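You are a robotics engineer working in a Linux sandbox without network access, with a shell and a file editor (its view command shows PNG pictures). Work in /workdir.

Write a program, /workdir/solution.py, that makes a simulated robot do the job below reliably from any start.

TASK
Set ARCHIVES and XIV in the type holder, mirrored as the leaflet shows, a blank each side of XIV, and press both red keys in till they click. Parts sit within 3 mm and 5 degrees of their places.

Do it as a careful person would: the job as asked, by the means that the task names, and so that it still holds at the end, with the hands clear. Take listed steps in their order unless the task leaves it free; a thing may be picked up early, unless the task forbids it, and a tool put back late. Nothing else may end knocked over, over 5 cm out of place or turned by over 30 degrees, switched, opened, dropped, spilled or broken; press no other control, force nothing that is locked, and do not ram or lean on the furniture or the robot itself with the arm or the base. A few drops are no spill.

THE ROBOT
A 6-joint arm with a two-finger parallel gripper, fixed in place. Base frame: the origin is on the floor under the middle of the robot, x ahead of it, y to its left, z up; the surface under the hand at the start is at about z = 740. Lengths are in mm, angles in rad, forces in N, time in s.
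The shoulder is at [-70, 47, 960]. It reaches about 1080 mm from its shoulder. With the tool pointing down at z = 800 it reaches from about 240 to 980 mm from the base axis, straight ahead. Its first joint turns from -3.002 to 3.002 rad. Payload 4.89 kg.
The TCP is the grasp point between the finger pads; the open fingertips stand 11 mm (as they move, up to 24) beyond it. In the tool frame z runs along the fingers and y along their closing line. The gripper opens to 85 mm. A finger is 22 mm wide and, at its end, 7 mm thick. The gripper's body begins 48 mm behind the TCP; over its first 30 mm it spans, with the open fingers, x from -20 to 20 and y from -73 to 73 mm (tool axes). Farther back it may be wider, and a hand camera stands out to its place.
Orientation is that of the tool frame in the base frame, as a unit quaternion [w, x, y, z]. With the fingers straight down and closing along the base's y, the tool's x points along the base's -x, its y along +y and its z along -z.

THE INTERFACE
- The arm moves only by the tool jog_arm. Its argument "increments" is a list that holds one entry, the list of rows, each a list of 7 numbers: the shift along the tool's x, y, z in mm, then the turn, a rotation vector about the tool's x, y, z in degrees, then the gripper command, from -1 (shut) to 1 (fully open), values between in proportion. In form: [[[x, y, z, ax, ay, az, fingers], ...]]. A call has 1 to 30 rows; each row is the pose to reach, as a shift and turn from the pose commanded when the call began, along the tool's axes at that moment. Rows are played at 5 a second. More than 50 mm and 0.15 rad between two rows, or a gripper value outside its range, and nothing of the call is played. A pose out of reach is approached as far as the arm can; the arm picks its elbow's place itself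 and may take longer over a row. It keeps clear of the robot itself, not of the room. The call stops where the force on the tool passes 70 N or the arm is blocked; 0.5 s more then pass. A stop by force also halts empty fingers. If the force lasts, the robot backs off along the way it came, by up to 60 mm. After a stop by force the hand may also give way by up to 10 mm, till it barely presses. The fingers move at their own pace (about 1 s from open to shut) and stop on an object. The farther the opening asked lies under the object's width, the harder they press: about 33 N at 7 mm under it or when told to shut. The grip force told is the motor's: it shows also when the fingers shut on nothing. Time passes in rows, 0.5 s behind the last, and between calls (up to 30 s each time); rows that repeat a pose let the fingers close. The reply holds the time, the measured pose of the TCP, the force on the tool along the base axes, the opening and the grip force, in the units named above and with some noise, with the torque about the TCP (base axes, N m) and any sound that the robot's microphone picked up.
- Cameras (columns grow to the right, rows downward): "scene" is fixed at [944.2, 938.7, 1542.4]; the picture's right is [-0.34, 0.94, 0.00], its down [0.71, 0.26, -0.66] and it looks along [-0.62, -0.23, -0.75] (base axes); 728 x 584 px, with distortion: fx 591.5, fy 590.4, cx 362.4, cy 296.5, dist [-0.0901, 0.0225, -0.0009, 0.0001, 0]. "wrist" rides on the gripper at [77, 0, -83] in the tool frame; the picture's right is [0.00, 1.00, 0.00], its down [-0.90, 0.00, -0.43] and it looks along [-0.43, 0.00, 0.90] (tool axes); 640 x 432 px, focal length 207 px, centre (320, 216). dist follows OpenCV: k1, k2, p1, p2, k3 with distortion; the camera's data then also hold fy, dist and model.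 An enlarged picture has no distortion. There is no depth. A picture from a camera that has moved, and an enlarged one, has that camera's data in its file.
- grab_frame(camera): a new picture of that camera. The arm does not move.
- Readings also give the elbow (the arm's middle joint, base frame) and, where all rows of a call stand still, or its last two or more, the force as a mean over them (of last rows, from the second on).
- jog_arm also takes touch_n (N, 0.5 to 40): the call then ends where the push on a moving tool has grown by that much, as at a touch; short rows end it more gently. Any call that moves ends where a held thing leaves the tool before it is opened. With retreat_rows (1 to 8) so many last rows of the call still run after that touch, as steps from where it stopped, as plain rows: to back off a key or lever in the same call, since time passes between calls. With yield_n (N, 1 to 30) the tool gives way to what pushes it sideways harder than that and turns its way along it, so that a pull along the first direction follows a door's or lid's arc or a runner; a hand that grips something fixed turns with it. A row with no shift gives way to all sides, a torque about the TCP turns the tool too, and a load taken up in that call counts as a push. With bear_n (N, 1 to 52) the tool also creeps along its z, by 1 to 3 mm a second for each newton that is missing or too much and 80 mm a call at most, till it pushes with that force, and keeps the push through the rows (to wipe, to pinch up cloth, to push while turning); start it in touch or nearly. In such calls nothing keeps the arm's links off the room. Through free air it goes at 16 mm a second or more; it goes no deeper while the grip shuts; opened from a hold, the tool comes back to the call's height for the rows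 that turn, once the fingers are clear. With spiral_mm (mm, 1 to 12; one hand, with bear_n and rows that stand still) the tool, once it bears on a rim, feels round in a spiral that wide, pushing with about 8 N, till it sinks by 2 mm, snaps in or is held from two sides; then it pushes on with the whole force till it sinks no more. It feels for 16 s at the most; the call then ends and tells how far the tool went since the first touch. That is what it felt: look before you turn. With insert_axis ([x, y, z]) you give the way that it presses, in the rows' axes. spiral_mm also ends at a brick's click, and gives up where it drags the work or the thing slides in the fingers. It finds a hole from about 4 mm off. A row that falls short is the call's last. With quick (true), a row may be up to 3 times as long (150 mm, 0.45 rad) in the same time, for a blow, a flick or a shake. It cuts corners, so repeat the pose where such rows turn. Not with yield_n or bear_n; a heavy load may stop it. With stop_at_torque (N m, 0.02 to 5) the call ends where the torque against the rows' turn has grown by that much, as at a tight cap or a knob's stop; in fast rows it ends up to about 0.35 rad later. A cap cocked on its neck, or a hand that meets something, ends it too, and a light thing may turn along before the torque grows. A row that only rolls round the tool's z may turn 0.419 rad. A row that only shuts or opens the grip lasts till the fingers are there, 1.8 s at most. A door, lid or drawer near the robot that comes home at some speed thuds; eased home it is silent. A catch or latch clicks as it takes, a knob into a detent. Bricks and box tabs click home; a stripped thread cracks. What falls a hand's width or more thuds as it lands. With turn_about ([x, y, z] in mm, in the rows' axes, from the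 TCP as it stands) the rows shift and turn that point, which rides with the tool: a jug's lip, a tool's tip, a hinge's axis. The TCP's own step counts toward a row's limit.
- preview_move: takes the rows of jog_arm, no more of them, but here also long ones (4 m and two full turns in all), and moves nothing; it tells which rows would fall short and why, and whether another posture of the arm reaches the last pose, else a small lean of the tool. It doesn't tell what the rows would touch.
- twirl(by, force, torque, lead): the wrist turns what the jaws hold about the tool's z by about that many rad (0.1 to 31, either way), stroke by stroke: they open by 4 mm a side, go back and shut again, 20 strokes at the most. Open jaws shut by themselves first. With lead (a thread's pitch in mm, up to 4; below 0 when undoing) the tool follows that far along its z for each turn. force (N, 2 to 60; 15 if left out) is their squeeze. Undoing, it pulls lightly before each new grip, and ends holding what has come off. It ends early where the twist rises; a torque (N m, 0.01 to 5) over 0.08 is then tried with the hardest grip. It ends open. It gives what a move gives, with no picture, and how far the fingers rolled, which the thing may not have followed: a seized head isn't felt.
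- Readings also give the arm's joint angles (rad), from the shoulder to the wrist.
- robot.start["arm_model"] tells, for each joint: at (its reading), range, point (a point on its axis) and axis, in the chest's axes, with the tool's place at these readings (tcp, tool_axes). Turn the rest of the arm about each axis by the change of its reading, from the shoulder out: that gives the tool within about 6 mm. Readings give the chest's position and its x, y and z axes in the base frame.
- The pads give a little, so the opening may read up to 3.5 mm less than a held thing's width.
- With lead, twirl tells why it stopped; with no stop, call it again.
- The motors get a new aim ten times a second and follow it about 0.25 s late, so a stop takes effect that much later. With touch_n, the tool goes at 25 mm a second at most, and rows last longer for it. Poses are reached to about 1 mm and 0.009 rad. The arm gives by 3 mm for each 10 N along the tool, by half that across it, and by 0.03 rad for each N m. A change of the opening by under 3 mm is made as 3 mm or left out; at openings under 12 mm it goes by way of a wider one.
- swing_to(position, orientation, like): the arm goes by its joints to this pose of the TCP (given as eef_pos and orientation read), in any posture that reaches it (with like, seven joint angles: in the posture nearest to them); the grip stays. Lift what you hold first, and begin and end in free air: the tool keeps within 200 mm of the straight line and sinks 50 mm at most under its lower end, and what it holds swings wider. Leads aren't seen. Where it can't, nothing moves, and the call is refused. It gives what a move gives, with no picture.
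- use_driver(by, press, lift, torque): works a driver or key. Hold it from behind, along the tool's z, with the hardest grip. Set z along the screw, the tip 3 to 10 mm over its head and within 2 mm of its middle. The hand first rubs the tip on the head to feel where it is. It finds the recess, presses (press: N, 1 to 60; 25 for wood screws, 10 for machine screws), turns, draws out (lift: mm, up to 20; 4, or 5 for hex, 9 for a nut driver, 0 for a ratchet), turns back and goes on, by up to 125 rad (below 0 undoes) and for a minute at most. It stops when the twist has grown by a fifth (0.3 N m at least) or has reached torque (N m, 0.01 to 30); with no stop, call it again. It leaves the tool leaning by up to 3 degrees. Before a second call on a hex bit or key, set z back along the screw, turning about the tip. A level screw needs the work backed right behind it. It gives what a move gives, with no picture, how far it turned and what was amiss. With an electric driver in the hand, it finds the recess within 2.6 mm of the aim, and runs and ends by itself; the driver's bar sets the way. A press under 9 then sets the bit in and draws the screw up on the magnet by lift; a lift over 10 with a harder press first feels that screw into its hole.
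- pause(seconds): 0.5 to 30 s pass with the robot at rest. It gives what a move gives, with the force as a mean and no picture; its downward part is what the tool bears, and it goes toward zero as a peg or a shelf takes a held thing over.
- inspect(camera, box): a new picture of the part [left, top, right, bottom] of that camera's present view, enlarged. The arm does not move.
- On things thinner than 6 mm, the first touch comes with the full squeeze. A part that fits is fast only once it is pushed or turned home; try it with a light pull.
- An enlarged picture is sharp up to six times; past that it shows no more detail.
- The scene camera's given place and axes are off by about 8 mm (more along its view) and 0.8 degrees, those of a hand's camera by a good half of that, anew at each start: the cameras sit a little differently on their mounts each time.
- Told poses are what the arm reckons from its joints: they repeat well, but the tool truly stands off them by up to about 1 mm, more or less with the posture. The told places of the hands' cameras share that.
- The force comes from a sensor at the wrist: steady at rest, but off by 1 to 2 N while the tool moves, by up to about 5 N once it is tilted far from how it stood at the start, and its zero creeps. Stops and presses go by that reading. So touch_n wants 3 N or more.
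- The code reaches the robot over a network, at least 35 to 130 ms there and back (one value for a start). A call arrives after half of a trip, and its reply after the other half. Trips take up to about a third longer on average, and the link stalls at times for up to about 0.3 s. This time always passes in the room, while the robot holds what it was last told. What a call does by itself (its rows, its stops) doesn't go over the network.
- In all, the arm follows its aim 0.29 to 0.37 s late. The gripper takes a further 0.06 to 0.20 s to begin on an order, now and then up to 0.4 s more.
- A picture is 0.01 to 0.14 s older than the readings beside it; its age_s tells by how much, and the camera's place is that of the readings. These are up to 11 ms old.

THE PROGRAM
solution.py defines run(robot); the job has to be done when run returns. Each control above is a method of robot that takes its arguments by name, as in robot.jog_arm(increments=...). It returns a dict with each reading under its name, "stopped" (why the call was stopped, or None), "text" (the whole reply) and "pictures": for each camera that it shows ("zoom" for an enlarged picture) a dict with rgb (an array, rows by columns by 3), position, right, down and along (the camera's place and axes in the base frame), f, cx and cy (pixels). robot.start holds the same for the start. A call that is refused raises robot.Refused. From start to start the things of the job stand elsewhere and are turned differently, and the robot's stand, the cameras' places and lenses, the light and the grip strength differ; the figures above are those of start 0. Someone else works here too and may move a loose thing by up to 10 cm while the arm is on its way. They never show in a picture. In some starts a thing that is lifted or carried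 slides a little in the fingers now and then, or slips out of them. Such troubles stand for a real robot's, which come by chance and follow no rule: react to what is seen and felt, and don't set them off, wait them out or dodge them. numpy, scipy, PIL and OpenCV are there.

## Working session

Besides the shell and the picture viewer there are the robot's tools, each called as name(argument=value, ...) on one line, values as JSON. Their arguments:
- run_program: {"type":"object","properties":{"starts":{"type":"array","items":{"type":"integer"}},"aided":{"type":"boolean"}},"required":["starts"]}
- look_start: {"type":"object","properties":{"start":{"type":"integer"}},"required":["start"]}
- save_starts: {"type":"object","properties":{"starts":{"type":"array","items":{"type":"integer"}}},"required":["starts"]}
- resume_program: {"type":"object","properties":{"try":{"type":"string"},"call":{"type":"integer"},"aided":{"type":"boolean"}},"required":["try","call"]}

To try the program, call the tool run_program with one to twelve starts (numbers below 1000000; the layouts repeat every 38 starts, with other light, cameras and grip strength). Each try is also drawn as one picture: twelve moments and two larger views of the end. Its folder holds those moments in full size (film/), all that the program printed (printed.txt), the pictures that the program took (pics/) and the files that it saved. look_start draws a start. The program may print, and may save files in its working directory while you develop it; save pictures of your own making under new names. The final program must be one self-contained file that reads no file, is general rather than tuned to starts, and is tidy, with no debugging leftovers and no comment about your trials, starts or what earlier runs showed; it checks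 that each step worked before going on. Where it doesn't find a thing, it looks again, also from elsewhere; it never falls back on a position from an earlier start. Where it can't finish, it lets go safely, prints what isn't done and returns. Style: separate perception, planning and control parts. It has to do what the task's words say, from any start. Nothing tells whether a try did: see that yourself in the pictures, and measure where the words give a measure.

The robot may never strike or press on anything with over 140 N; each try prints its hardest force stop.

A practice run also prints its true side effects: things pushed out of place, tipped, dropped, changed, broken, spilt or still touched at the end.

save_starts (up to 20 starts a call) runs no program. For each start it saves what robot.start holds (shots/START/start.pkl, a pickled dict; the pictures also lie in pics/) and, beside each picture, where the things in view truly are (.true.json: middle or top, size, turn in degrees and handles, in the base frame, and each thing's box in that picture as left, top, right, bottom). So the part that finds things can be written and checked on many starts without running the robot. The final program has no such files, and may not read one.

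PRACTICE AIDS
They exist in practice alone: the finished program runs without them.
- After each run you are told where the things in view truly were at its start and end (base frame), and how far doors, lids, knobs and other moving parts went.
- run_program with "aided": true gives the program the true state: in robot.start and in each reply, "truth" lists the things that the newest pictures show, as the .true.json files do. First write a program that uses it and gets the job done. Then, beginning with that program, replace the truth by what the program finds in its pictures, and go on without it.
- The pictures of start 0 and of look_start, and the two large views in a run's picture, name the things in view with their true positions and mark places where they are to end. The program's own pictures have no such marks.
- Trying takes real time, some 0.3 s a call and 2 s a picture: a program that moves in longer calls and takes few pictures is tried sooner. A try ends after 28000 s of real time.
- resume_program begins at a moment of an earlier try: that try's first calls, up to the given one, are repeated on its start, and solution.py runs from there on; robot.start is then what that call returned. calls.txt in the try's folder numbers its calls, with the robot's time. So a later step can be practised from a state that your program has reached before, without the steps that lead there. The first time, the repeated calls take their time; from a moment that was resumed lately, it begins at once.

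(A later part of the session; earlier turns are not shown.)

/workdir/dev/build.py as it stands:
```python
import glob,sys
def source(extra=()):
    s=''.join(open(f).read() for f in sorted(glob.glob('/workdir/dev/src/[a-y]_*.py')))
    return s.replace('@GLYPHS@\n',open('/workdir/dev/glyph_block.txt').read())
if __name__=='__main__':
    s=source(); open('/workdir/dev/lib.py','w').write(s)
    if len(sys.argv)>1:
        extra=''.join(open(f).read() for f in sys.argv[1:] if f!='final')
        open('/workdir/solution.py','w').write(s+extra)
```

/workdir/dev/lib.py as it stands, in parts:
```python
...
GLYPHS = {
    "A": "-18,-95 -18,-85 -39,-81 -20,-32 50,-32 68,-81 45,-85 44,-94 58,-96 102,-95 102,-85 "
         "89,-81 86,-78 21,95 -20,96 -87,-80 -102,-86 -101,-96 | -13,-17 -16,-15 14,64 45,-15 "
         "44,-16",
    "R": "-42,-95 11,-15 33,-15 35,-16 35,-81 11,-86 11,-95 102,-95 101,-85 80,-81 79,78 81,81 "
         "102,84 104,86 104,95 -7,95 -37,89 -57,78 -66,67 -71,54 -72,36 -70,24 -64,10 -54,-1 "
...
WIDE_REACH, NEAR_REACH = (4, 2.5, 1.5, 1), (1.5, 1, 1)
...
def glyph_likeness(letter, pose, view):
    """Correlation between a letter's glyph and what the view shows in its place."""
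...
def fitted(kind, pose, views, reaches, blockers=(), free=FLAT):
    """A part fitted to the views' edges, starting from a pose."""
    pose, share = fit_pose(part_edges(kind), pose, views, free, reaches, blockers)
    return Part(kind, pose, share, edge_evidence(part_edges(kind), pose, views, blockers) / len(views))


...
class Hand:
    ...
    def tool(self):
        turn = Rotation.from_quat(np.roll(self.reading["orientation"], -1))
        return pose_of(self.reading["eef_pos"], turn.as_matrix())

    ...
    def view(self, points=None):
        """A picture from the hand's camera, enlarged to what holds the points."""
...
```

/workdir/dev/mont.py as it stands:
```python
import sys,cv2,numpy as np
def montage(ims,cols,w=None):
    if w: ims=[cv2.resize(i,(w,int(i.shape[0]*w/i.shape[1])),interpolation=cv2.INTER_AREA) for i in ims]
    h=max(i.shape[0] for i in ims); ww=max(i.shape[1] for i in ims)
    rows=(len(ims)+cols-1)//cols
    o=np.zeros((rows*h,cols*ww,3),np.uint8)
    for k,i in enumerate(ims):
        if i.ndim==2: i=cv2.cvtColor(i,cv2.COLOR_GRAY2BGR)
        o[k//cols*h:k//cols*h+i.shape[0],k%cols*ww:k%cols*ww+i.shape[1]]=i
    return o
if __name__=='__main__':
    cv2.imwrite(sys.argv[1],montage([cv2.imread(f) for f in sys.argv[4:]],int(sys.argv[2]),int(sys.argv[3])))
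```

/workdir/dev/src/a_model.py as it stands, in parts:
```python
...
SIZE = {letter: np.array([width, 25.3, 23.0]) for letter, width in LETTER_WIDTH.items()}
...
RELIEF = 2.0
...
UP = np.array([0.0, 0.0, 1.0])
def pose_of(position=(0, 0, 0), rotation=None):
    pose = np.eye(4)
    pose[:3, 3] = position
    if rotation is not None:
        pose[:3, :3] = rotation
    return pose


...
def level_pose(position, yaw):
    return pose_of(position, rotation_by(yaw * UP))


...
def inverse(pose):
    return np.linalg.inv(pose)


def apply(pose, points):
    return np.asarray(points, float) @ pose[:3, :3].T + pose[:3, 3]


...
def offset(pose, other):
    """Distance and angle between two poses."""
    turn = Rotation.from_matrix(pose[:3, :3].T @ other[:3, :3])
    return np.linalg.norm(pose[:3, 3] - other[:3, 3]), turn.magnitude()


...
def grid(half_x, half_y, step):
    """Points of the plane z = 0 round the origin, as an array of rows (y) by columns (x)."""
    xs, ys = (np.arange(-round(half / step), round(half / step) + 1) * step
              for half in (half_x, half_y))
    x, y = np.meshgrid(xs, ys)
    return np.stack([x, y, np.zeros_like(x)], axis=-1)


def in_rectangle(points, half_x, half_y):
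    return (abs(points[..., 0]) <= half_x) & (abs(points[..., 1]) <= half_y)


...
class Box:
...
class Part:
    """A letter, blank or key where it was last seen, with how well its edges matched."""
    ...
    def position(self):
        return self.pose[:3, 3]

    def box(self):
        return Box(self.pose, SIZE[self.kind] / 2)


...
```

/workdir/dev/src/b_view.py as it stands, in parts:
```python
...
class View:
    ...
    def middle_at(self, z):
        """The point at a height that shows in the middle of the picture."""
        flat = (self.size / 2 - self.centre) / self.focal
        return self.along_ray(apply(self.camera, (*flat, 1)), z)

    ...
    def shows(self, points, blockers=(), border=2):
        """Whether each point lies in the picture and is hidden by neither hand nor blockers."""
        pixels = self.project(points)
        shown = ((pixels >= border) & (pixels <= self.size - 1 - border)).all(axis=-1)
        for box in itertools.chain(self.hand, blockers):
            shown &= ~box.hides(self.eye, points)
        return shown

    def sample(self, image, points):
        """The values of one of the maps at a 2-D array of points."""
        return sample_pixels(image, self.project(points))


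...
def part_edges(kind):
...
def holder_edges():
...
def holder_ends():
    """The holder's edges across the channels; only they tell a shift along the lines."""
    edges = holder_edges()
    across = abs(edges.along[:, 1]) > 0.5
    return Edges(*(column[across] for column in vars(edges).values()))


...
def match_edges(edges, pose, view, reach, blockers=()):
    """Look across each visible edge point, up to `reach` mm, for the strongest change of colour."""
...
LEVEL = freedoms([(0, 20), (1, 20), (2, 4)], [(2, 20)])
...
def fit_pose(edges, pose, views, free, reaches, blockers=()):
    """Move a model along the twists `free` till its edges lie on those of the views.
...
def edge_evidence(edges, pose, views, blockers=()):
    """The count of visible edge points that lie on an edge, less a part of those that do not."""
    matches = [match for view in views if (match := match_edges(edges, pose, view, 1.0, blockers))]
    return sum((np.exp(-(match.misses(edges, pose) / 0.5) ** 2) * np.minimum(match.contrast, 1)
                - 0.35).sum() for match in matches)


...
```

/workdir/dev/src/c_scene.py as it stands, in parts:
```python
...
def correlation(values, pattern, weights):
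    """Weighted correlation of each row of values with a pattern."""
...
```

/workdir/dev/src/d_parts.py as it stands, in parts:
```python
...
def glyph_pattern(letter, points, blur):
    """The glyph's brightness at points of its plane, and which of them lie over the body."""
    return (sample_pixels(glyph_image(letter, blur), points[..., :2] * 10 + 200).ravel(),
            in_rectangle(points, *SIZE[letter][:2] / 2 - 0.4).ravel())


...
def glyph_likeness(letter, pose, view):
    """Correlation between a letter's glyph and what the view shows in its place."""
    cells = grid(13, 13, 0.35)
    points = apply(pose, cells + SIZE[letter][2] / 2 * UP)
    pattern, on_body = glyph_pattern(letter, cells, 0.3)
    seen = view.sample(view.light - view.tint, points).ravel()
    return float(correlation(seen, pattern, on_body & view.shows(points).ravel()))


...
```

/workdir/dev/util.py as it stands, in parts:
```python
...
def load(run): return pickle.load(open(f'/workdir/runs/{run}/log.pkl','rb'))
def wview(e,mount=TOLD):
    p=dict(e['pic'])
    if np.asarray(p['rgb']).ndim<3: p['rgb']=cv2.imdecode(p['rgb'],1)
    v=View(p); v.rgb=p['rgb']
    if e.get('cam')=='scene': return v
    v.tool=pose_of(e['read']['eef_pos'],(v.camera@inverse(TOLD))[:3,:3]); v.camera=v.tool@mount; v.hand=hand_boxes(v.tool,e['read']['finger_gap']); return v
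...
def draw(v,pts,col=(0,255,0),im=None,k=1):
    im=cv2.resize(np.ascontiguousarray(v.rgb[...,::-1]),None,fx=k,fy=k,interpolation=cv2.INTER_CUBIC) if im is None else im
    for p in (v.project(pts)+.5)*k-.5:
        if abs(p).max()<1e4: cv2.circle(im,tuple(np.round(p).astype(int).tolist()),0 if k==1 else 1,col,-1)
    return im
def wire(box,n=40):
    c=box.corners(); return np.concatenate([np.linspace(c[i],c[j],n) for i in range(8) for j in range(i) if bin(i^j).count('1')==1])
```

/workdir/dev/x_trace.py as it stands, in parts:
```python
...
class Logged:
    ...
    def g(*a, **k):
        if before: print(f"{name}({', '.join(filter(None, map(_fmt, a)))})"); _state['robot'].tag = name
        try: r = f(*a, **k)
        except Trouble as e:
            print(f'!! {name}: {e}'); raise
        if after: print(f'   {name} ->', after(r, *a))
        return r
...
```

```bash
                self.put_away()
            except Trouble:
                hand.feel(shifted(hand.tool, (TABLE_Z - hand.tool[2, 3]) * UP))
        hand.let_go()
        if self.bench.holder is not None:
            self.survey.look(self.bench.holder[:3, 3], SCAN_DISTANCE)

    def left_undone(self):
        return ([f"{kind_at(slot)} in line {slot[0] + 1}" for slot in TYPE_SLOTS + KEY_SLOTS
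                 if slot not in self.bench.seated]
                + [f"click of key {slot[0] + 1}" for slot in KEY_SLOTS if slot not in self.locked])


def run(robot):
    setter = Typesetter(Hand(robot))
    try:
        setter.work()
    except Trouble as trouble:
        print(f"Stopped: {trouble}.")
    finally:
        setter.stand_clear()
    undone = setter.left_undone()
    print(f"Not done: {', '.join(undone)}." if undone else "Both lines are set and locked.")
E
python3 - <<'E'
def sub(path, old, new, count=1):
    s=open(path).read(); assert old in s, (path, old); open(path,'w').write(s.replace(old,new,count))
F='/workdir/dev/src/f_grasp.py'
sub(F,'''np.zeros(1), self.square)
''','''np.zeros(1), self.square)

    def fits(self, gap):
        """Whether the fingers' gap is that of this grip; the pads may turn a skew part."""
        return (self.width if self.square else SIZE[self.part.kind].min()) - 3 < gap < self.width + 2


def has_room(arm, bench, transfer):
    """Whether the hand, holding the part as it does, can still bring it to its target."""
    boxes = [box.grown(-1) for box in bench.obstacles()]
    return np.isfinite(grasp_costs(arm, transfer.as_grasps(), transfer.target, boxes)[0])
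''')
E
cat > dev/x_trace.py <<'E'

# ---- development only ----
import pickle, traceback, time as _time, sys as _sys, io as _io
np.set_printoptions(suppress=True, precision=2, linewidth=200)
class Logged:
    def __init__(self, robot):
        self._r, self.start, self.Refused, self.log, self.tag = robot, robot.start, robot.Refused, [], ''
        self.last = robot.start; self.n = 0; self.truth = None; self.leant = []
    def __getattr__(self, name):
        def call(**kw):
            r = getattr(self._r, name)(**kw); self.n += 1
            if 'eef_pos' in r: self.last = r
            if r.get('truth'): self.truth = r['truth']
            for cam, p in (r.get('pictures') or {}).items():
                p = dict(p); p['rgb'] = cv2.imencode('.png', np.asarray(p['rgb']))[1]
                s = _state.get('setter'); b = s.bench; h = s.hand
                self.log.append(dict(tag=self.tag, n=self.n, cam=cam, pic=p, truth=r.get('truth'), read={k: v for k, v in self.last.items() if k not in ('pictures', 'arm_model', 'truth')},
                                     holder=b.holder, parts=[(q.kind, q.pose) for q in b.parts], held=h.held and (h.held.part.kind, h.held.grasp)))
                print(f'      #{self.n} pic {len(self.log) - 1}')
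            if name == 'jog_arm':
                extra = [l for l in r['text'].splitlines() if not any(l.startswith(k) for k in ('time_s', 'eef_pos', 'orientation', 'force', 'wrist_torque', 'finger_gap', 'grasp_force', 'joint angles', 'elbow', 'chest', 'mean force', 'joints allow'))]
                print(f"      #{self.n} t={r['time_s']:.0f} rows={len(kw['increments'][0])} {({k: v for k, v in kw.items() if k != 'increments'}) or ''} pos={r['eef_pos']} F={r['force']} gap={r['finger_gap']} {(r['stopped'] or '')[:70]} {' | '.join(extra)[:300]}")
                if 'leant' in r['text']: self.leant.append(self.n)
            return r
        return call
def _fmt(x):
    if isinstance(x, Part): return f"{x.kind}@{x.position.round(1)} yaw {np.degrees(yaw_of(x.pose)):.1f} up {x.pose[2,:3].round(2)} sh {x.share:.2f} ev {x.evidence:.0f}"
    if isinstance(x, Transfer):
        lean = lambda T: round(np.degrees(np.arctan2(T[2, 0], -T[2, 2])))
        return f"T[{_fmt(x.part)} w{x.width} lean {lean(x.part.pose @ x.grasp)}>{lean(x.target @ x.grasp)} to {x.target[:3,3].round()} final {x.final} sq {x.square} c{x.cost:.1f}]"
    if isinstance(x, View): return 'view'
    if isinstance(x, np.ndarray): return str(x[:3, 3].round(1)) if x.shape == (4, 4) else str(x.round(1))
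    if isinstance(x, (list, tuple)): return '(' + ','.join(map(_fmt, x[:6])) + ')' if not (x and isinstance(x[0], Box)) else 'boxes'
    if isinstance(x, float): return f'{x:.2f}'
    return str(x)[:40] if isinstance(x, (str, int, bool, type(None), np.bool_)) else ''
_state = {}
def _trace(owner, name, after=None, before=True):
    f = owner[name] if isinstance(owner, dict) else getattr(owner, name)
    def g(*a, **k):
        if before: print(f"{name}({', '.join(filter(None, map(_fmt, a)))})"); _state['robot'].tag = name
        try: r = f(*a, **k)
        except Trouble as e:
            print(f'!! {name}: {e}'); raise
        if after: print(f'   {name} ->', after(r, *a))
        return r
    if isinstance(owner, dict): owner[name] = g
    else: setattr(owner, name, g)
def _rel(pose, ref):
    d = inverse(ref) @ pose
    return f"d={d[:3,3].round(2)} r={np.degrees(Rotation.from_matrix(d[:3,:3]).as_rotvec()).round(1)}"
for _n in ('advance', 'approach', 'grip', 'insert', 'put_down', 'put_away', 'recover', 'lock', 'stand_clear'): _trace(Typesetter, _n)
for _n in ('search', 'examine', 'find_holder_again'): _trace(Survey, _n)
_trace(Survey, 'proofread', lambda r, *a: r)
_trace(Survey, 'scan', lambda r, s, *a: ' '.join(p.kind for p in s.bench.loose()) + ' missing ' + str(s.bench.missing()))
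_trace(Survey, 'find_bench', lambda r, s: f"mount {_rel(s.hand.mount, s.hand.told_mount)} holder {_fmt(s.bench.holder)} {np.degrees(yaw_of(s.bench.holder)):.1f} leaflet {_fmt(s.bench.leaflet)} trays {_fmt(s.bench.trays)} clutter {len(s.bench.clutter)}")
_trace(globals(), 'identify', lambda r, *a: _fmt(r), False)
_trace(globals(), 'calibrate_mount', lambda r, *a: '%.2f' % r[2], False)
_trace(globals(), 'find_again', lambda r, p, *a: f'{p.kind} None' if r is None else f'{p.kind} {_rel(r.pose, p.pose)} sh {r.share:.2f}', False)
_trace(globals(), 'find_in_hand', lambda r, k, pose, *a: None if r is None else f'{_rel(r.pose, pose)} sh {r.share:.2f}', False)
_trace(globals(), 'plan_look', None, False); _trace(globals(), 'plan_way', None, False)
_sh = Survey.sight_holder
def _sight(self, view, whole=False):
    b = self.bench; old = b.holder; bl = b.part_boxes() + self.hand.held_boxes(view.tool)
    pose, share = fit_pose(holder_edges(), old, [view], LEVEL, WIDE_REACH, bl)
    r = _sh(self, view, whole)
    print('   holder', r, _rel(pose, old), 'sh %.2f' % share, 'ends %.0f' % edge_evidence(holder_ends(), pose, [view], bl) if whole else ''); return r
Survey.sight_holder = _sight
_line = Hand.line
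def _l(self, pose, *a, **k):
    r = _line(self, pose, *a, **k); print('         err(tool)', _rel(self.tool, pose)); return r
Hand.line = _l
_init = Typesetter.__init__
def _i(self, hand): _init(self, hand); _state['setter'] = self
Typesetter.__init__ = _i
def _judge(things):
    things = things['things'] if isinstance(things, dict) else things
    h = [t for t in things if 'holder' in t['name']][0]; H = level_pose((*h['centre'][:2], 758), np.radians(h['yaw'])); out = []
    for slot in TYPE_SLOTS + KEY_SLOTS:
        k = kind_at(slot); P = H @ place_in_line(*slot)
        c = [t for t in things if (f'letter {k.lower()} ' if len(k) == 1 else k) in t['name']]
        if not c: out.append(f'{k}:unseen'); continue
        t = min(c, key=lambda t: np.linalg.norm(np.array(t['centre']) - P[:3, 3])); d = apply(inverse(P), t['centre'])
        a = (t['yaw'] - h['yaw'] + 90) % 360 - 90; a = a - 180 if k in SAME_BOTH_WAYS and a > 90 else a
        bad = np.linalg.norm(d) > 2.5 or abs(a) > 3 or t['tilt'] > 3
        out.append(f'{k}:BAD{d.round(1)},{a:.0f},{t["tilt"]:.0f}' if bad else f'{k}:{np.linalg.norm(d):.1f}')
    return ' '.join(out)
_run = run
def run(robot):
    robot = _state['robot'] = Logged(robot); t0 = _time.process_time(); out = _sys.stdout; _sys.stdout = f = open('trace.txt', 'w', buffering=1)
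    try: _run(robot)
    except Exception: traceback.print_exc(file=f)
    finally:
        s = _state['setter']; b = s.bench
        if robot.truth:
            robot.grab_frame(camera='wrist'); print('JUDGE', _judge(robot.truth))
        print('END CPU', round(_time.process_time() - t0), 'calls', robot.n, 'pics', len(robot.log), 't', robot.last['time_s'], 'leant', robot.leant[:12])
        f.close(); _sys.stdout = out
        print('\n'.join([l[:300] for l in open('trace.txt').read().splitlines() if l.startswith(('Setting', 'Pressing', 'Stopped', 'Not done', 'Both', 'JUDGE', 'END', 'Traceback', '  File')) or 'Error' in l][-16:]))
        pickle.dump(dict(log=robot.log, mount=s.hand.mount, base=s.hand.arm.base, bench=(b.holder, b.leaflet, b.trays, [(c.pose, c.half) for c in b.clutter]), parts=[(p.kind, p.pose) for p in b.parts]), open('log.pkl', 'wb'))
E
python3 dev/build.py dev/x_trace.py && python3 -c "import solution" && python3 -m pyflakes dev/lib.py 2>/dev/null; cd dev && python3 -c "
from util import *
print(misfit('I',level_pose((0,0,0),np.pi),np.eye(4)), misfit('A',level_pose((0,0,0),np.pi),np.eye(4)),misfit('key',pose_of(rotation=rotation_by([np.pi,0,0])),np.eye(4)),misfit('blank',pose_of(rotation=rotation_by([np.pi,0,0])),np.eye(4)))
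print(holder_ends().points.shape, holder_edges().points.shape)"; df -h /workdir | tail -1
```

```text
(np.float64(0.0), 2.4492935982947064e-16) (np.float64(0.0), 3.141592653589793) (np.float64(0.0), 3.141592653589793) (np.float64(0.0), 2.4492935982947064e-16)
(106, 3) (484, 3)
/dev/vda        252G  2.1G   80G   3% /
```

run_program(starts=[0,22], aided=true)

```text
start 0: the program ran to its end; ended at 703 s after 441 calls; force stops 0; side effects: none; picture: runs/017_start0/film.png
truly, at the start (base frame, mm): type holder middle [392.0, 766.0, 749.0], turned 103.0 degrees; letter a type middle [720.0, 575.0, 757.0], turned 180.0 degrees; letter r type middle [672.0, 688.0, 757.0], turned -104.0 degrees; letter c type middle [655.0, 575.0, 757.0], turned 180.0 degrees; letter h type middle [720.0, 630.0, 757.0], turned 180.0 degrees; letter i type middle [623.0, 675.0, 757.0], turned 16.0 degrees; letter v type middle [162.0, 575.0, 757.0], turned 180.0 degrees; letter e type middle [571.0, 570.0, 757.0], turned -2.0 degrees; letter s type middle [679.0, 641.0, 757.0], turned -62.0 degrees; blank spacer middle [185.0, 685.0, 755.0], turned 180.0 degrees; letter x type middle [54.0, 575.0, 757.0], turned 180.0 degrees; letter i type middle [590.0, 630.0, 757.0], turned 180.0 degrees; letter v type middle [108.0, 575.0, 757.0], turned 180.0 degrees; blank spacer middle [57.0, 689.0, 755.0], turned -26.0 degrees; red locking key middle [195.0, 638.0, 753.0], turned 60.0 degrees; red locking key middle [67.0, 637.0, 753.0], turned -57.0 degrees
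truly, at the end (base frame, mm): type holder middle [392.0, 766.0, 749.0], turned 103.0 degrees; letter a type middle [350.0, 837.0, 760.0], turned 103.0 degrees; letter r type middle [356.0, 814.0, 760.0], turned 103.0 degrees; letter c type middle [361.0, 793.0, 760.0], turned 103.0 degrees; letter h type middle [366.0, 771.0, 760.0], turned 103.0 degrees; letter i type middle [623.0, 675.0, 757.0], turned 16.0 degrees; letter v type middle [374.0, 736.0, 760.0], turned 103.0 degrees; letter e type middle [378.0, 715.0, 760.0], turned 103.0 degrees; letter s type middle [382.0, 697.0, 760.0], turned 103.0 degrees; letter x type middle [410.0, 796.0, 760.0], turned 103.0 degrees; letter i type middle [369.0, 753.0, 760.0], turned -77.0 degrees; blank spacer middle [401.0, 833.0, 758.0], turned -77.0 degrees; red locking key middle [386.0, 680.0, 762.0], turned 103.0 degrees; oak type tray middle [655.0, 630.0, 745.0], turned 180.0 degrees; letter o type middle [720.0, 685.0, 757.0], turned 180.0 degrees; letter t type middle [216.0, 575.0, 757.0], turned 180.0 degrees
Setting the I: the part is not where it was.
Setting the I: the part is not where it was.
Setting the I: the part is not where it was.
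Setting the I: the part is not where it was.
Setting the I: the part is not where it was.
Setting the I: the part is not where it was.
Setting the I: the part is not where it was.
Setting the I: the part is not where it was.
Setting the I: the part is not where it was.
Setting the I: the part is not where it was.
Setting the I: the part is not where it was.
Setting the I: the part is not where it was.
Setting the I: the part is not where it was.
Not done: I in line 2, V in line 2, blank in line 2, key in line 2, click of key 2.
JUDGE A:1.1 R:0.9 C:1.2 H:1.1 I:1.7 V:1.3 E:1.7 S:1.7 blank:0.6 X:0.5 I:BAD[-15.   49.7   0.5],0,0 V:BAD[-15.   48.7   0.5],0,0 blank:BAD[111.2   0.6   0.2],0,0 key:0.9 key:BAD[-0.6 49.6  0. ],0,0
END CPU 83 calls 441 pics 181 t 702.9 leant []

start 22: the program ran to its end; ended at 806 s after 458 calls; force stops 0; side effects: none; picture: runs/017_start22/film.png
truly, at the start (base frame, mm): type holder middle [840.0, 453.0, 749.0], turned -100.0 degrees; letter a type middle [972.0, 65.0, 757.0], turned 60.0 degrees; letter r type middle [953.0, 192.0, 757.0], turned 164.0 degrees; letter c type middle [905.0, 120.0, 757.0], turned 135.0 degrees; letter h type middle [990.0, 113.0, 757.0], turned 135.0 degrees; letter i type middle [872.0, 227.0, 757.0], turned -30.0 degrees; letter v type middle [556.0, 469.0, 757.0], turned 135.0 degrees; letter e type middle [859.0, 166.0, 757.0], turned 135.0 degrees; letter s type middle [909.0, 257.0, 757.0], turned -172.0 degrees; blank spacer middle [651.0, 530.0, 755.0], turned 135.0 degrees; letter x type middle [535.0, 565.0, 757.0], turned -44.0 degrees; letter i type middle [944.0, 141.0, 757.0], turned -59.0 degrees; letter v type middle [473.0, 554.0, 757.0], turned 92.0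 degrees; blank spacer middle [540.0, 624.0, 755.0], turned 45.0 degrees; red locking key middle [643.0, 462.0, 753.0], turned 152.0 degrees; red locking key middle [591.0, 590.0, 753.0], turned 104.0 degrees
truly, at the end (base frame, mm): type holder middle [840.0, 453.0, 749.0], turned -100.0 degrees; letter a type middle [850.0, 371.0, 760.0], turned -100.0 degrees; letter r type middle [854.0, 395.0, 760.0], turned -100.0 degrees; letter c type middle [858.0, 416.0, 760.0], turned -100.0 degrees; letter h type middle [862.0, 438.0, 760.0], turned -100.0 degrees; letter i type middle [865.0, 456.0, 760.0], turned -100.0 degrees; letter v type middle [869.0, 473.0, 760.0], turned -100.0 degrees; letter e type middle [873.0, 495.0, 760.0], turned -100.0 degrees; letter s type middle [876.0, 513.0, 760.0], turned -100.0 degrees; blank spacer middle [825.0, 504.0, 758.0], turned -100.0 degrees; letter x type middle [812.0, 431.0, 760.0], turned -100.0 degrees; letter i type middle [815.0, 449.0, 760.0], turned -100.0 degrees; letter v type middle [818.0, 466.0, 760.0], turned -100.0 degrees; blank spacer middle [804.0, 394.0, 758.0], turned -100.0 degrees; red locking key middle [879.0, 529.0, 762.0], turned 80.0 degrees; red locking key middle [831.0, 538.0, 762.0], turned 80.0 degrees
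Both lines are set and locked.
JUDGE A:1.3 R:0.9 C:1.2 H:1.3 I:1.6 V:1.9 E:1.3 S:1.3 blank:1.4 X:1.4 I:1.0 V:1.4 blank:0.9 key:0.9 key:0.8
END CPU 105 calls 458 pics 131 t 806.1 leant []
```

```bash
cd /workdir; grep -n "advance((1,2))" runs/017_start0/trace.txt | head -2; awk '/advance\(\(1,2\)\)/{c++} c==1||c==2' runs/017_start0/trace.txt | cut -c1-200 | head -70; grep -h "holder True\|holder False" runs/017_start*/trace.txt | grep ends | awk '{print $2,$(NF-2),$NF}' | tr '\n' ';'
```

```text
484:advance((1,2))
507:advance((1,2))
advance((1,2))
approach(T[I@[623.2 676.  756.5] yaw -162.3 up [0. 0. 1.] sh 0.74 ev 30 w25.3 lean 0>0 to [413. 781. 759.] final True sq True c3.5])
      #250 t=422 rows=15  pos=[614.6, 673.6, 822.5] F=[0.0, 0.6, 0.3] gap=32.8  
      #251 pic 80
   find_again -> I None
!! approach: the part is not where it was
!! advance: the part is not where it was
Setting the I: the part is not where it was.
recover()
find_holder_again()
      #252 t=424 rows=8  pos=[455.7, 767.6, 925.1] F=[0.2, 0.3, 0.1] gap=32.8  
      #253 t=426 rows=1  pos=[455.8, 767.6, 925.0] F=[0.3, -0.2, 0.3] gap=85.3  
      #254 pic 81
   holder True d=[-1.22 -0.08  0.42] r=[ 0.   0.  -0.1] sh 0.79 ends 41
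scan([614.6 673.6 822.5])
      #255 t=429 rows=11  pos=[646.3, 617.1, 927.1] F=[-0.2, 1.1, 0.3] gap=85.3  
      #256 pic 82
      #257 pic 83
      #258 pic 84
      #259 pic 85
   find_again -> O d=[ 0.1  -0.15  0.  ] r=[0.  0.  0.9] sh 0.73
   scan -> T V key key blank O I missing []
search([614.6 673.6 822.5])
advance((1,2))
approach(T[I@[622.5 675.7 756.5] yaw -163.4 up [0. 0. 1.] sh 0.92 ev 32 w25.3 lean 0>0 to [413. 780. 759.] final True sq True c3.5])
      #260 t=435 rows=13  pos=[614.1, 673.1, 822.6] F=[0.3, 0.4, 0.8] gap=32.8  
      #261 pic 86
   find_again -> I None
!! approach: the part is not where it was
!! advance: the part is not where it was
Setting the I: the part is not where it was.
recover()
find_holder_again()
      #262 t=437 rows=7  pos=[456.1, 766.8, 925.0] F=[0.5, 0.1, 0.7] gap=32.8  
      #263 t=439 rows=1  pos=[456.0, 766.8, 925.0] F=[0.7, 0.0, 0.7] gap=85.3  
      #264 pic 87
   holder True d=[ 0.11  0.19 -0.02] r=[ 0.  0. -0.] sh 0.79 ends 40
scan([614.1 673.1 822.6])
      #265 t=442 rows=11  pos=[646.3, 616.5, 926.9] F=[-0.2, 0.5, 0.8] gap=85.3  
      #266 pic 88
      #267 pic 89
      #268 pic 90
      #269 pic 91
   find_again -> O d=[-0.42  0.07  0.  ] r=[ 0.   0.  -0.2] sh 0.72
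   scan -> T V key key blank O I missing []
search([614.1 673.1 822.6])
True 0.87 22;True 0.96 26;True 0.94 36;True 0.90 18;True 0.90 18;True 0.97 14;True 0.95 2;True 0.91 4;True 0.87 29;True 0.85 27;True 0.79 41;True 0.79 40;True 0.79 40;True 0.79 41;True 0.79 41;True 0.79 40;True 0.80 40;True 0.80 41;True 0.76 40;True 0.78 41;True 0.79 41;True 0.77 40;True 0.79 40;True 0.77 41;True 0.73 35;True 1.00 29;True 0.97 29;True 0.76 40;True 0.91 20;True 0.94 23;True 0.96 28;True 0.94 25;True 0.95 25;True 0.97 25;True 0.99 27;True 0.89 26;True 0.98 0;True 0.89 32;True 0.89 26;True 0.91 33;True 0.98 29;True 0.67 38;True 0.98 24;True 1.00 20;True 0.86 28;True 0.92 34;True 0.72 41;
```

```bash
cd /workdir/dev && cat > t_i.py <<'E'
from util import *
D=load('017_start0'); L=D['log']; ims=[]
for k in (80,86):
    e=L[k]; v=wview(e,D['mount']); parts=[Part(*p) for p in e['parts']]
    I=min([p for p in parts if p.kind=='I'],key=lambda p:np.linalg.norm(p.position[:2]-(623,675)))
    bl=[p.box() for p in parts if p is not I]
    f=fitted('I',I.pose,[v],WIDE_REACH[1:],bl); print(f.share,f.evidence,glyph_likeness('I',f.pose,v),f.position,I.position)
    im=draw(v,apply(f.pose,part_edges('I').points),k=1)
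    for b in v.hand: im=draw(v,wire(b),(255,0,0),im)
    ims.append(im)
cv2.imwrite('m.png',montage(ims,2))
E
python3 t_i.py
```

```text
0.8699650764465332 54.97388006104883 0.62345367579156 [623.72 675.84 756.5 ] [623.15 676.   756.5 ]
0.856799840927124 53.34165574236031 0.6197809579240307 [623.15 675.87 756.5 ] [622.52 675.74 756.5 ]
```

View /workdir/dev/m.png

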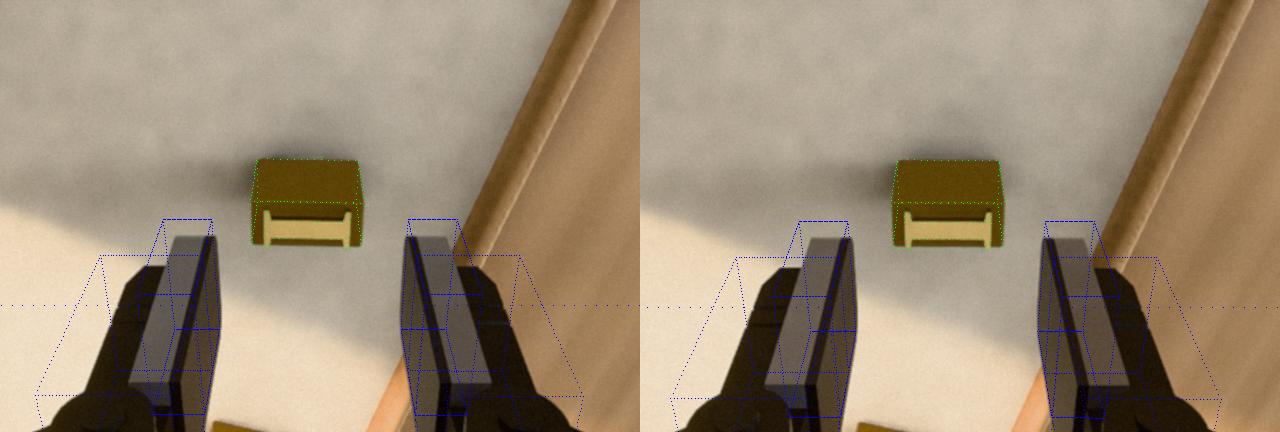

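```bash
cd /workdir/dev && python3 - <<'E'
def sub(path, old, new, count=1):
    s=open(path).read(); assert old in s, (path, old); open(path,'w').write(s.replace(old,new,count))
sub('src/d_parts.py','''    cells = grid(13, 13, 0.35)
    points = apply(pose, cells + SIZE[letter][2] / 2 * UP)
    pattern, on_body = glyph_pattern(letter, cells, 0.3)
    seen = view.sample(view.light - view.tint, points).ravel()
    return float(correlation(seen, pattern, on_body & view.shows(points).ravel()))
''','''    cells, top = grid(13, 13, 0.35), pose @ pose_of(SIZE[letter][2] / 2 * UP)
    points, eye = apply(top, cells), apply(inverse(top), view.eye)
    behind = cells + (cells - eye) * RELIEF / max(eye[2], 1)
    counts = in_rectangle(behind, *SIZE[letter][:2] / 2 - 0.6) & view.shows(points)
    pattern, on_body = glyph_pattern(letter, cells, 0.3)
    seen = view.sample(view.light - view.tint, points).ravel()
    return float(correlation(seen, pattern, on_body & counts.ravel()))
''')
E
python3 build.py; cat > t_like.py <<'E'
from util import *
for run in sys.argv[1:]:
    D=load(run); L=D['log']; out=[]; ends=[]
    for k,e in enumerate(L):
        if e['tag'] not in ('approach','insert'): continue
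        v=wview(e,D['mount']); parts=[Part(*p) for p in e['parts']]
        if e['held']:
            if e['pic']['f']<330:
                bl=[p.box() for p in parts]+[Box(v.tool@inverse(e['held'][1]),SIZE[e['held'][0]]/2+1)]
                pose,sh=fit_pose(holder_edges(),e['holder'],[v],LEVEL,WIDE_REACH,bl)
                m=match_edges(holder_ends(),pose,v,1,bl); r=[]
                for dx in (12,-12,40,-40):
                    p2,s2=fit_pose(holder_edges(),pose@pose_of((dx,0,0)),[v],LEVEL,WIDE_REACH,bl); r.append('%.0f'%edge_evidence(holder_ends(),p2,[v],bl))
                ends.append('%d:%d n%d(%s)'%(k,edge_evidence(holder_ends(),pose,[v],bl),len(m.index) if m else 0,','.join(r)))
            continue
        c=v.middle_at(757); P=min(parts,key=lambda p:np.linalg.norm(p.position-c))
        if P.kind not in GLYPHS: continue
        bl=[p.box() for p in parts if p is not P]
        f=fitted(P.kind,P.pose,[v],WIDE_REACH[1:],bl); g=fitted(P.kind,P.pose@level_pose((0,0,0),np.pi),[v],WIDE_REACH[1:],bl)
        out.append('%s %.2f/%.2f e%.0f/%.0f'%(P.kind,glyph_likeness(P.kind,f.pose,v),glyph_likeness(P.kind,g.pose,v),f.evidence,g.evidence))
    print(run,'; '.join(out[:26])); print('   ENDS',' '.join(ends))
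E
python3 t_like.py 017_start0 017_start22
```

```text
017_start0 A 0.94/-0.02 e85/37; A 0.91/-0.05 e66/25; R 0.95/0.36 e91/39; A 0.88/0.01 e56/14; C 0.87/-0.05 e76/35; C 0.96/-0.12 e86/41; C 0.94/-0.13 e56/17; H 0.94/0.95 e94/99; H 0.96/0.95 e99/95; C 0.92/0.09 e50/17; I 0.95/0.95 e54/54; I 0.88/0.88 e41/41; V 0.94/-0.13 e78/32; V 0.92/-0.09 e52/16; E 0.94/0.22 e92/52; E 0.95/0.22 e97/59; E 0.92/0.22 e60/29; S 0.92/0.80 e73/51; S 0.93/0.82 e50/31; X 0.95/0.80 e90/55; X 0.92/0.72 e60/43; I 0.92/0.92 e55/55; I 0.91/0.91 e53/53; I 0.91/0.91 e53/53; I 0.93/0.93 e55/55; I 0.92/0.92 e53/53
   ENDS 31:25 n53(6,10,-12,-3) 38:36 n77(4,6,3,-3) 44:18 n66(-0,2,-9,-0) 49:17 n58(7,7,-7,-1) 54:14 n24(0,6,-1,-8) 61:2 n4(-0,-1,1,-6) 66:3 n19(-1,3,-4,-5) 76:27 n77(2,4,3,-3)
017_start22 A 0.97/-0.03 e89/33; A 0.93/-0.07 e54/4; R 0.97/0.42 e95/40; A 0.95/-0.00 e66/23; C 0.94/-0.10 e79/37; C 0.96/-0.02 e86/43; R 0.96/0.62 e63/18; H 0.97/0.95 e79/74; H 0.97/0.96 e112/106; C 0.96/0.20 e48/7; I 0.96/0.96 e69/69; H 0.96/0.95 e73/69; V 0.97/-0.12 e74/29; V 0.95/-0.11 e73/29; E 0.96/0.25 e89/46; E 0.97/0.26 e79/34; E 0.93/0.22 e66/26; S 0.97/0.77 e85/59; S 0.98/0.79 e55/28; S 0.95/0.77 e50/25; X 0.94/0.79 e95/60; X 0.90/0.67 e61/43; I 0.96/0.97 e50/49; I 0.96/0.96 e60/60; X 0.92/0.73 e60/40; V 0.97/-0.12 e86/41
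   ENDS 31:22 n66(4,10,-13,-3) 38:27 n67(0,4,-12,-4) 45:24 n67(1,5,-12,-1) 50:25 n58(2,6,-9,-1) 55:25 n53(1,4,-10,-0) 74:0 n0(0,0,-5,-3) 79:31 n68(6,3,2,-8) 89:25 n68(6,5,-10,0) 94:33 n60(9,-1,0,-6)
```

```bash
cd /workdir/dev && cat > t_ends.py <<'E'
from util import *
for run in sys.argv[1:]:
    D=load(run); L=D['log']; ends=[]
    for k,e in enumerate(L):
        if e['tag'] not in ('find_holder_again',): continue
        v=wview(e,D['mount']); parts=[Part(*p) for p in e['parts']]
        if e['pic']['f']<330 and 0: continue
        bl=[p.box() for p in parts]
        pose,sh=fit_pose(holder_edges(),e['holder'],[v],LEVEL,WIDE_REACH,bl)
        m=match_edges(holder_ends(),pose,v,1,bl); r=[]
        for dx in (8,-8,14,-14,40,-40):
            p2,s2=fit_pose(holder_edges(),pose@pose_of((dx,0,0)),[v],LEVEL,WIDE_REACH,bl); r.append('%.0f/%.0f'%(edge_evidence(holder_ends(),p2,[v],bl),offset(p2,pose)[0]))
        ends.append('%d f%d sh%.2f:%d n%d(%s)'%(k,e['pic']['f'],sh,edge_evidence(holder_ends(),pose,[v],bl),len(m.index) if m else 0,' '.join(r)))
    print(run,'\n'.join(ends[:2]+ends[-9:]))
E
python3 t_ends.py 017_start0 017_start22; grep -n "advance\|approach\|put_down\|insert\|lock\|proofread" ../runs/017_start22/trace.txt | cut -c1-170 | grep -v "^.*advance\|insert"; sed -n '/^lock/,$p' ../runs/017_start22/trace.txt | cut -c1-150 | grep -v "err(tool)" | head -24
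```

```text
017_start0 81 f493 sh0.79:40 n88(-13/6 -7/10 15/14 5/14 -11/39 -7/39)
87 f490 sh0.79:40 n88(15/14 -4/10 15/14 5/14 -10/39 -5/41)
159 f490 sh0.77:41 n88(17/14 -5/10 17/14 5/14 -11/39 -4/39)
164 f343 sh0.73:34 n88(-24/7 -17/10 -6/14 -2/14 -12/41 -9/40)
165 f360 sh0.78:39 n88(-4/4 -15/12 11/14 1/14 -12/40 -8/41)
166 f639 sh0.98:32 n52(8/14 -1/6 8/14 8/14 -2/40 -0/41)
167 f593 sh1.00:21 n35(3/4 2/9 10/14 -2/15 -2/41 -1/41)
176 f345 sh0.76:40 n80(-15/7 -12/6 3/14 1/14 -18/40 -12/40)
177 f357 sh0.77:39 n80(-2/5 -5/9 7/14 2/14 -11/39 -7/40)
178 f636 sh0.99:26 n43(-3/8 1/9 3/14 8/14 -2/40 -3/39)
179 f590 sh1.00:21 n35(2/4 -3/12 9/14 -2/14 -2/40 -2/39)
017_start22 103 f346 sh0.67:37 n89(-15/3 -7/10 10/13 1/14 -9/41 -13/40)
104 f334 sh0.74:45 n88(-2/4 -13/9 13/13 2/14 -11/40 -12/39)
103 f346 sh0.67:37 n89(-15/3 -7/10 10/13 1/14 -9/41 -13/40)
104 f334 sh0.74:45 n88(-2/4 -13/9 13/13 2/14 -11/40 -12/39)
105 f580 sh0.92:18 n53(8/13 6/14 8/13 6/14 -3/40 -7/40)
106 f522 sh0.95:21 n35(6/4 -1/9 7/14 -2/13 -8/40 -2/39)
126 f338 sh0.72:41 n71(-9/7 -15/6 -1/14 -1/14 -12/40 -12/41)
127 f334 sh0.71:43 n71(2/5 -4/8 2/13 2/13 -12/40 -14/39)
128 f583 sh0.99:21 n37(-1/13 4/9 -1/13 6/14 -3/40 -8/40)
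129 f525 sh0.95:20 n35(9/4 1/9 5/14 -3/13 -8/40 -3/39)
63:approach(T[A@[971.4  64.3 756.5] yaw 59.5 up [0. 0. 1.] sh 0.82 ev 70 w25.3 lean 10>10 to [850. 371. 759.] final True sq True c7.3])
101:approach(T[R@[952.8 191.9 756.5] yaw 162.9 up [0. 0. 1.] sh 0.83 ev 61 w25.3 lean 10>10 to [854. 395. 759.] final True sq True c5.3])
138:approach(T[C@[904.7 119.4 756.5] yaw 136.0 up [0. 0. 1.] sh 0.85 ev 54 w19.7 lean -10>-10 to [675. 347. 752.] final False sq True c11.8])
150:put_down(T[C@[904.6 119.5 756.5] yaw 135.0 up [0. 0. 1.] sh 0.85 ev 54 w19.7 lean -10>-10 to [675. 347. 752.] final False sq True c11.8])
163:approach(T[C@[675.6 347.  751.5] yaw 90.0 up [0. 0. 1.] sh 0.85 ev 54 w25.3 lean 10>10 to [858. 416. 759.] final True sq True c2.5])
200:approach(T[H@[989.8 112.4 756.5] yaw 135.2 up [0. 0. 1.] sh 0.87 ev 78 w24.6 lean 28>28 to [675. 347. 752.] final False sq True c12.6])
212:put_down(T[H@[989.5 112.3 756.5] yaw 135.0 up [0. 0. 1.] sh 0.87 ev 78 w24.6 lean 28>28 to [675. 347. 752.] final False sq True c12.6])
225:approach(T[H@[674.9 346.6 751.5] yaw 0.0 up [0. 0. 1.] sh 0.87 ev 78 w25.3 lean 10>10 to [862. 438. 759.] final True sq True c2.2])
261:approach(T[I@[871.2 226.4 756.5] yaw 149.7 up [0. 0. 1.] sh 0.89 ev 49 w25.3 lean 10>10 to [865. 456. 760.] final True sq True c9.5])
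297:approach(T[V@[556.4 468.2 756.5] yaw 135.5 up [0. 0. 1.] sh 0.85 ev 44 w25.3 lean 20>20 to [869. 474. 759.] final True sq True c4.2])
335:approach(T[E@[858.7 165.7 756.5] yaw 134.8 up [0. 0. 1.] sh 0.83 ev 62 w20.2 lean 20>20 to [795. 257. 752.] final False sq True c15.3])
347:put_down(T[E@[859.2 166.1 756.5] yaw 135.0 up [0. 0. 1.] sh 0.83 ev 62 w20.2 lean 20>20 to [795. 257. 752.] final False sq True c15.3])
359:approach(T[E@[795.2 256.4 751.5] yaw 90.0 up [0. 0. 1.] sh 0.83 ev 62 w25.3 lean 28>28 to [873. 495. 760.] final True sq True c7.6])
396:approach(T[S@[909.1 257.2 756.5] yaw -171.9 up [0. 0. 1.] sh 0.88 ev 50 w15.8 lean 0>0 to [705. 406. 752.] final False sq True c18.9])
408:put_down(T[S@[909.4 256.3 756.5] yaw -172.0 up [0. 0. 1.] sh 0.88 ev 50 w15.8 lean 0>0 to [705. 406. 752.] final False sq True c18.9])
421:approach(T[S@[705.4 406.4 751.5] yaw 90.0 up [0. 0. 1.] sh 0.88 ev 50 w25.3 lean 35>35 to [876. 512. 760.] final True sq True c13.5])
458:approach(T[blank@[539.3 624.  754.8] yaw 45.0 up [0. 0. 1.] sh 0.92 ev 63 w25.3 lean 0>0 to [805. 394. 757.] final True sq True c1.5])
494:approach(T[X@[534.8 564.6 756.5] yaw -44.2 up [0. 0. 1.] sh 0.88 ev 71 w25.3 lean 0>0 to [811. 432. 759.] final True sq True c1.5])
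531:approach(T[I@[943.6 140.2 756.5] yaw 120.8 up [0. 0. 1.] sh 0.94 ev 34 w30.0 lean 24>24 to [540. 498. 756.] final False sq False c14.3])
543:put_down(T[I@[943.7 139.8 756.5] yaw 120.0 up [0. 0. 1.] sh 0.94 ev 34 w30.0 lean 24>24 to [540. 498. 756.] final False sq False c14.3])
570:approach(T[I@[540.8 498.2 756.5] yaw -0.0 up [0. 0. 1.] sh 0.94 ev 34 w25.3 lean 0>0 to [815. 450. 759.] final True sq True c2.8])
607:approach(T[V@[472.7 552.8 756.5] yaw 92.4 up [0. 0. 1.] sh 0.78 ev 43 w25.3 lean 0>0 to [818. 467. 759.] final True sq True c1.5])
644:approach(T[blank@[650.1 529.7 754.8] yaw 135.1 up [0. 0. 1.] sh 0.91 ev 71 w25.3 lean 10>10 to [825. 504. 757.] final True sq True c2.2])
680:proofread()
705:   proofread -> []
707:approach(T[key@[643.3 461.3 752.5] yaw -36.0 up [-1.  0.  0.] sh 0.83 ev 56 w25.0 lean -35>55 to [495. 542. 759.] final False sq True c29.1])
719:put_down(T[key@[642.9 462.1 752.5] yaw -36.4 up [-1.  0.  0.] sh 0.83 ev 56 w25.0 lean -35>55 to [495. 542. 759.] final False sq True c29.1])
731:approach(T[key@[494.9 541.2 759. ] yaw 0.0 up [0. 0. 1.] sh 0.83 ev 56 w25.0 lean 35>35 to [878. 528. 765.] final True sq True c19.9])
774:lock((0,8))
793:approach(T[key@[590.8 588.8 752.5] yaw -86.5 up [-1.  0.  0.] sh 0.91 ev 52 w25.0 lean 0>0 to [525. 512. 752.] final False sq True c18.4])
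806:put_down(T[key@[591.1 589.6 752.5] yaw -86.5 up [-1.  0.  0.] sh 0.91 ev 52 w25.0 lean 0>0 to [525. 512. 752.] final False sq True c18.4])
818:approach(T[key@[524.7 511.7 752.5] yaw 0.0 up [-1.  0.  0.] sh 0.91 ev 52 w25.0 lean -35>55 to [525. 512. 759.] final False sq True c12.5])
830:put_down(T[key@[524.3 511.7 752.5] yaw 0.0 up [-1.  0.  0.] sh 0.91 ev 52 w25.0 lean -35>55 to [525. 512. 759.] final False sq True c12.5])
842:approach(T[key@[524.9 511.  759. ] yaw 0.0 up [0. 0. 1.] sh 0.91 ev 52 w25.0 lean 20>20 to [831. 537. 761.] final True sq True c3.4])
876:lock((1,5))
894:proofread()
921:   proofread -> []
924:Both lines are set and locked.
lock((0,8))
      #389 t=680 rows=9  pos=[879.2, 528.1, 843.6] F=[0.2, 1.1, -0.8] gap=0.0  
      #390 pic 115
   holder True d=[-0.22 -0.15 -0.43] r=[ 0.  0. -0.] sh 1.00 ends 20
      #391 t=681 rows=2  pos=[879.6, 528.3, 815.8] F=[0.3, 0.9, -0.3] gap=0.0  
      #392 t=683 rows=7 {'touch_n': 4} pos=[880.2, 528.0, 803.3] F=[-0.1, 0.7, -0.1] gap=0.0 stopped in row 7: the force on the tool changed by as muc
      #393 t=684 rows=3 {'touch_n': 4} pos=[880.4, 528.1, 803.2] F=[-0.5, 1.1, 0.3] gap=0.0 stopped in row 3: the force on the tool changed by as much
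      #394 t=686 rows=5  pos=[880.5, 528.2, 803.1] F=[-0.4, 0.9, 4.2] gap=0.0  
      #395 t=687 rows=5  pos=[881.6, 528.9, 802.7] F=[0.0, 1.5, 7.6] gap=0.0  
      #396 t=689 rows=5  pos=[880.1, 528.5, 802.0] F=[-3.1, -0.2, 11.8] gap=0.0  heard: snap
      #397 t=691 rows=7  pos=[880.5, 528.4, 845.0] F=[0.2, 1.1, -0.9] gap=0.0  
advance((1,5))
approach(T[key@[590.8 588.8 752.5] yaw -86.5 up [-1.  0.  0.] sh 0.91 ev 52 w25.0 lean 0>0 to [525. 512. 752.] final False sq True c18.4])
      #398 t=705 rows=22  pos=[679.5, 587.7, 823.2] F=[0.2, 0.3, 0.1] gap=32.0  
      #399 t=708 rows=11  pos=[590.7, 589.1, 817.9] F=[0.6, 0.8, 0.5] gap=32.0  
      #400 pic 116
   find_again -> key d=[-0.    0.39 -0.8 ] r=[ 0.  0. -0.] sh 1.00
grip(T[key@[591.1 589.6 752.5] yaw -86.5 up [-1.  0.  0.] sh 0.91 ev 52 w25.0 lean 0>0 to [525. 512. 752.] final False sq True c18.4])
      #401 t=709 rows=1  pos=[590.6, 589.8, 805.9] F=[0.4, 0.6, 0.4] gap=32.0  
      #402 t=711 rows=7 {'touch_n': 4} pos=[591.1, 589.1, 776.1] F=[-0.1, -0.2, 0.8] gap=32.0  
      #403 t=712 rows=1  pos=[591.1, 589.1, 776.2] F=[-0.3, -0.1, 0.7] gap=24.8  
      #404 t=714 rows=3  pos=[591.3, 588.8, 817.9] F=[-0.1, 0.8, 0.8] gap=24.8  
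put_down(T[key@[591.1 589.6 752.5] yaw -86.5 up [-1.  0.  0.] sh 0.91 ev 52 w25.0 lean 0>0 to [525. 512. 752.] final False sq True c18.4])
      #405 t=717 rows=14  pos=[525.3, 511.5, 818.2] F=[0.1, 0.5, 0.1] gap=24.8  
```

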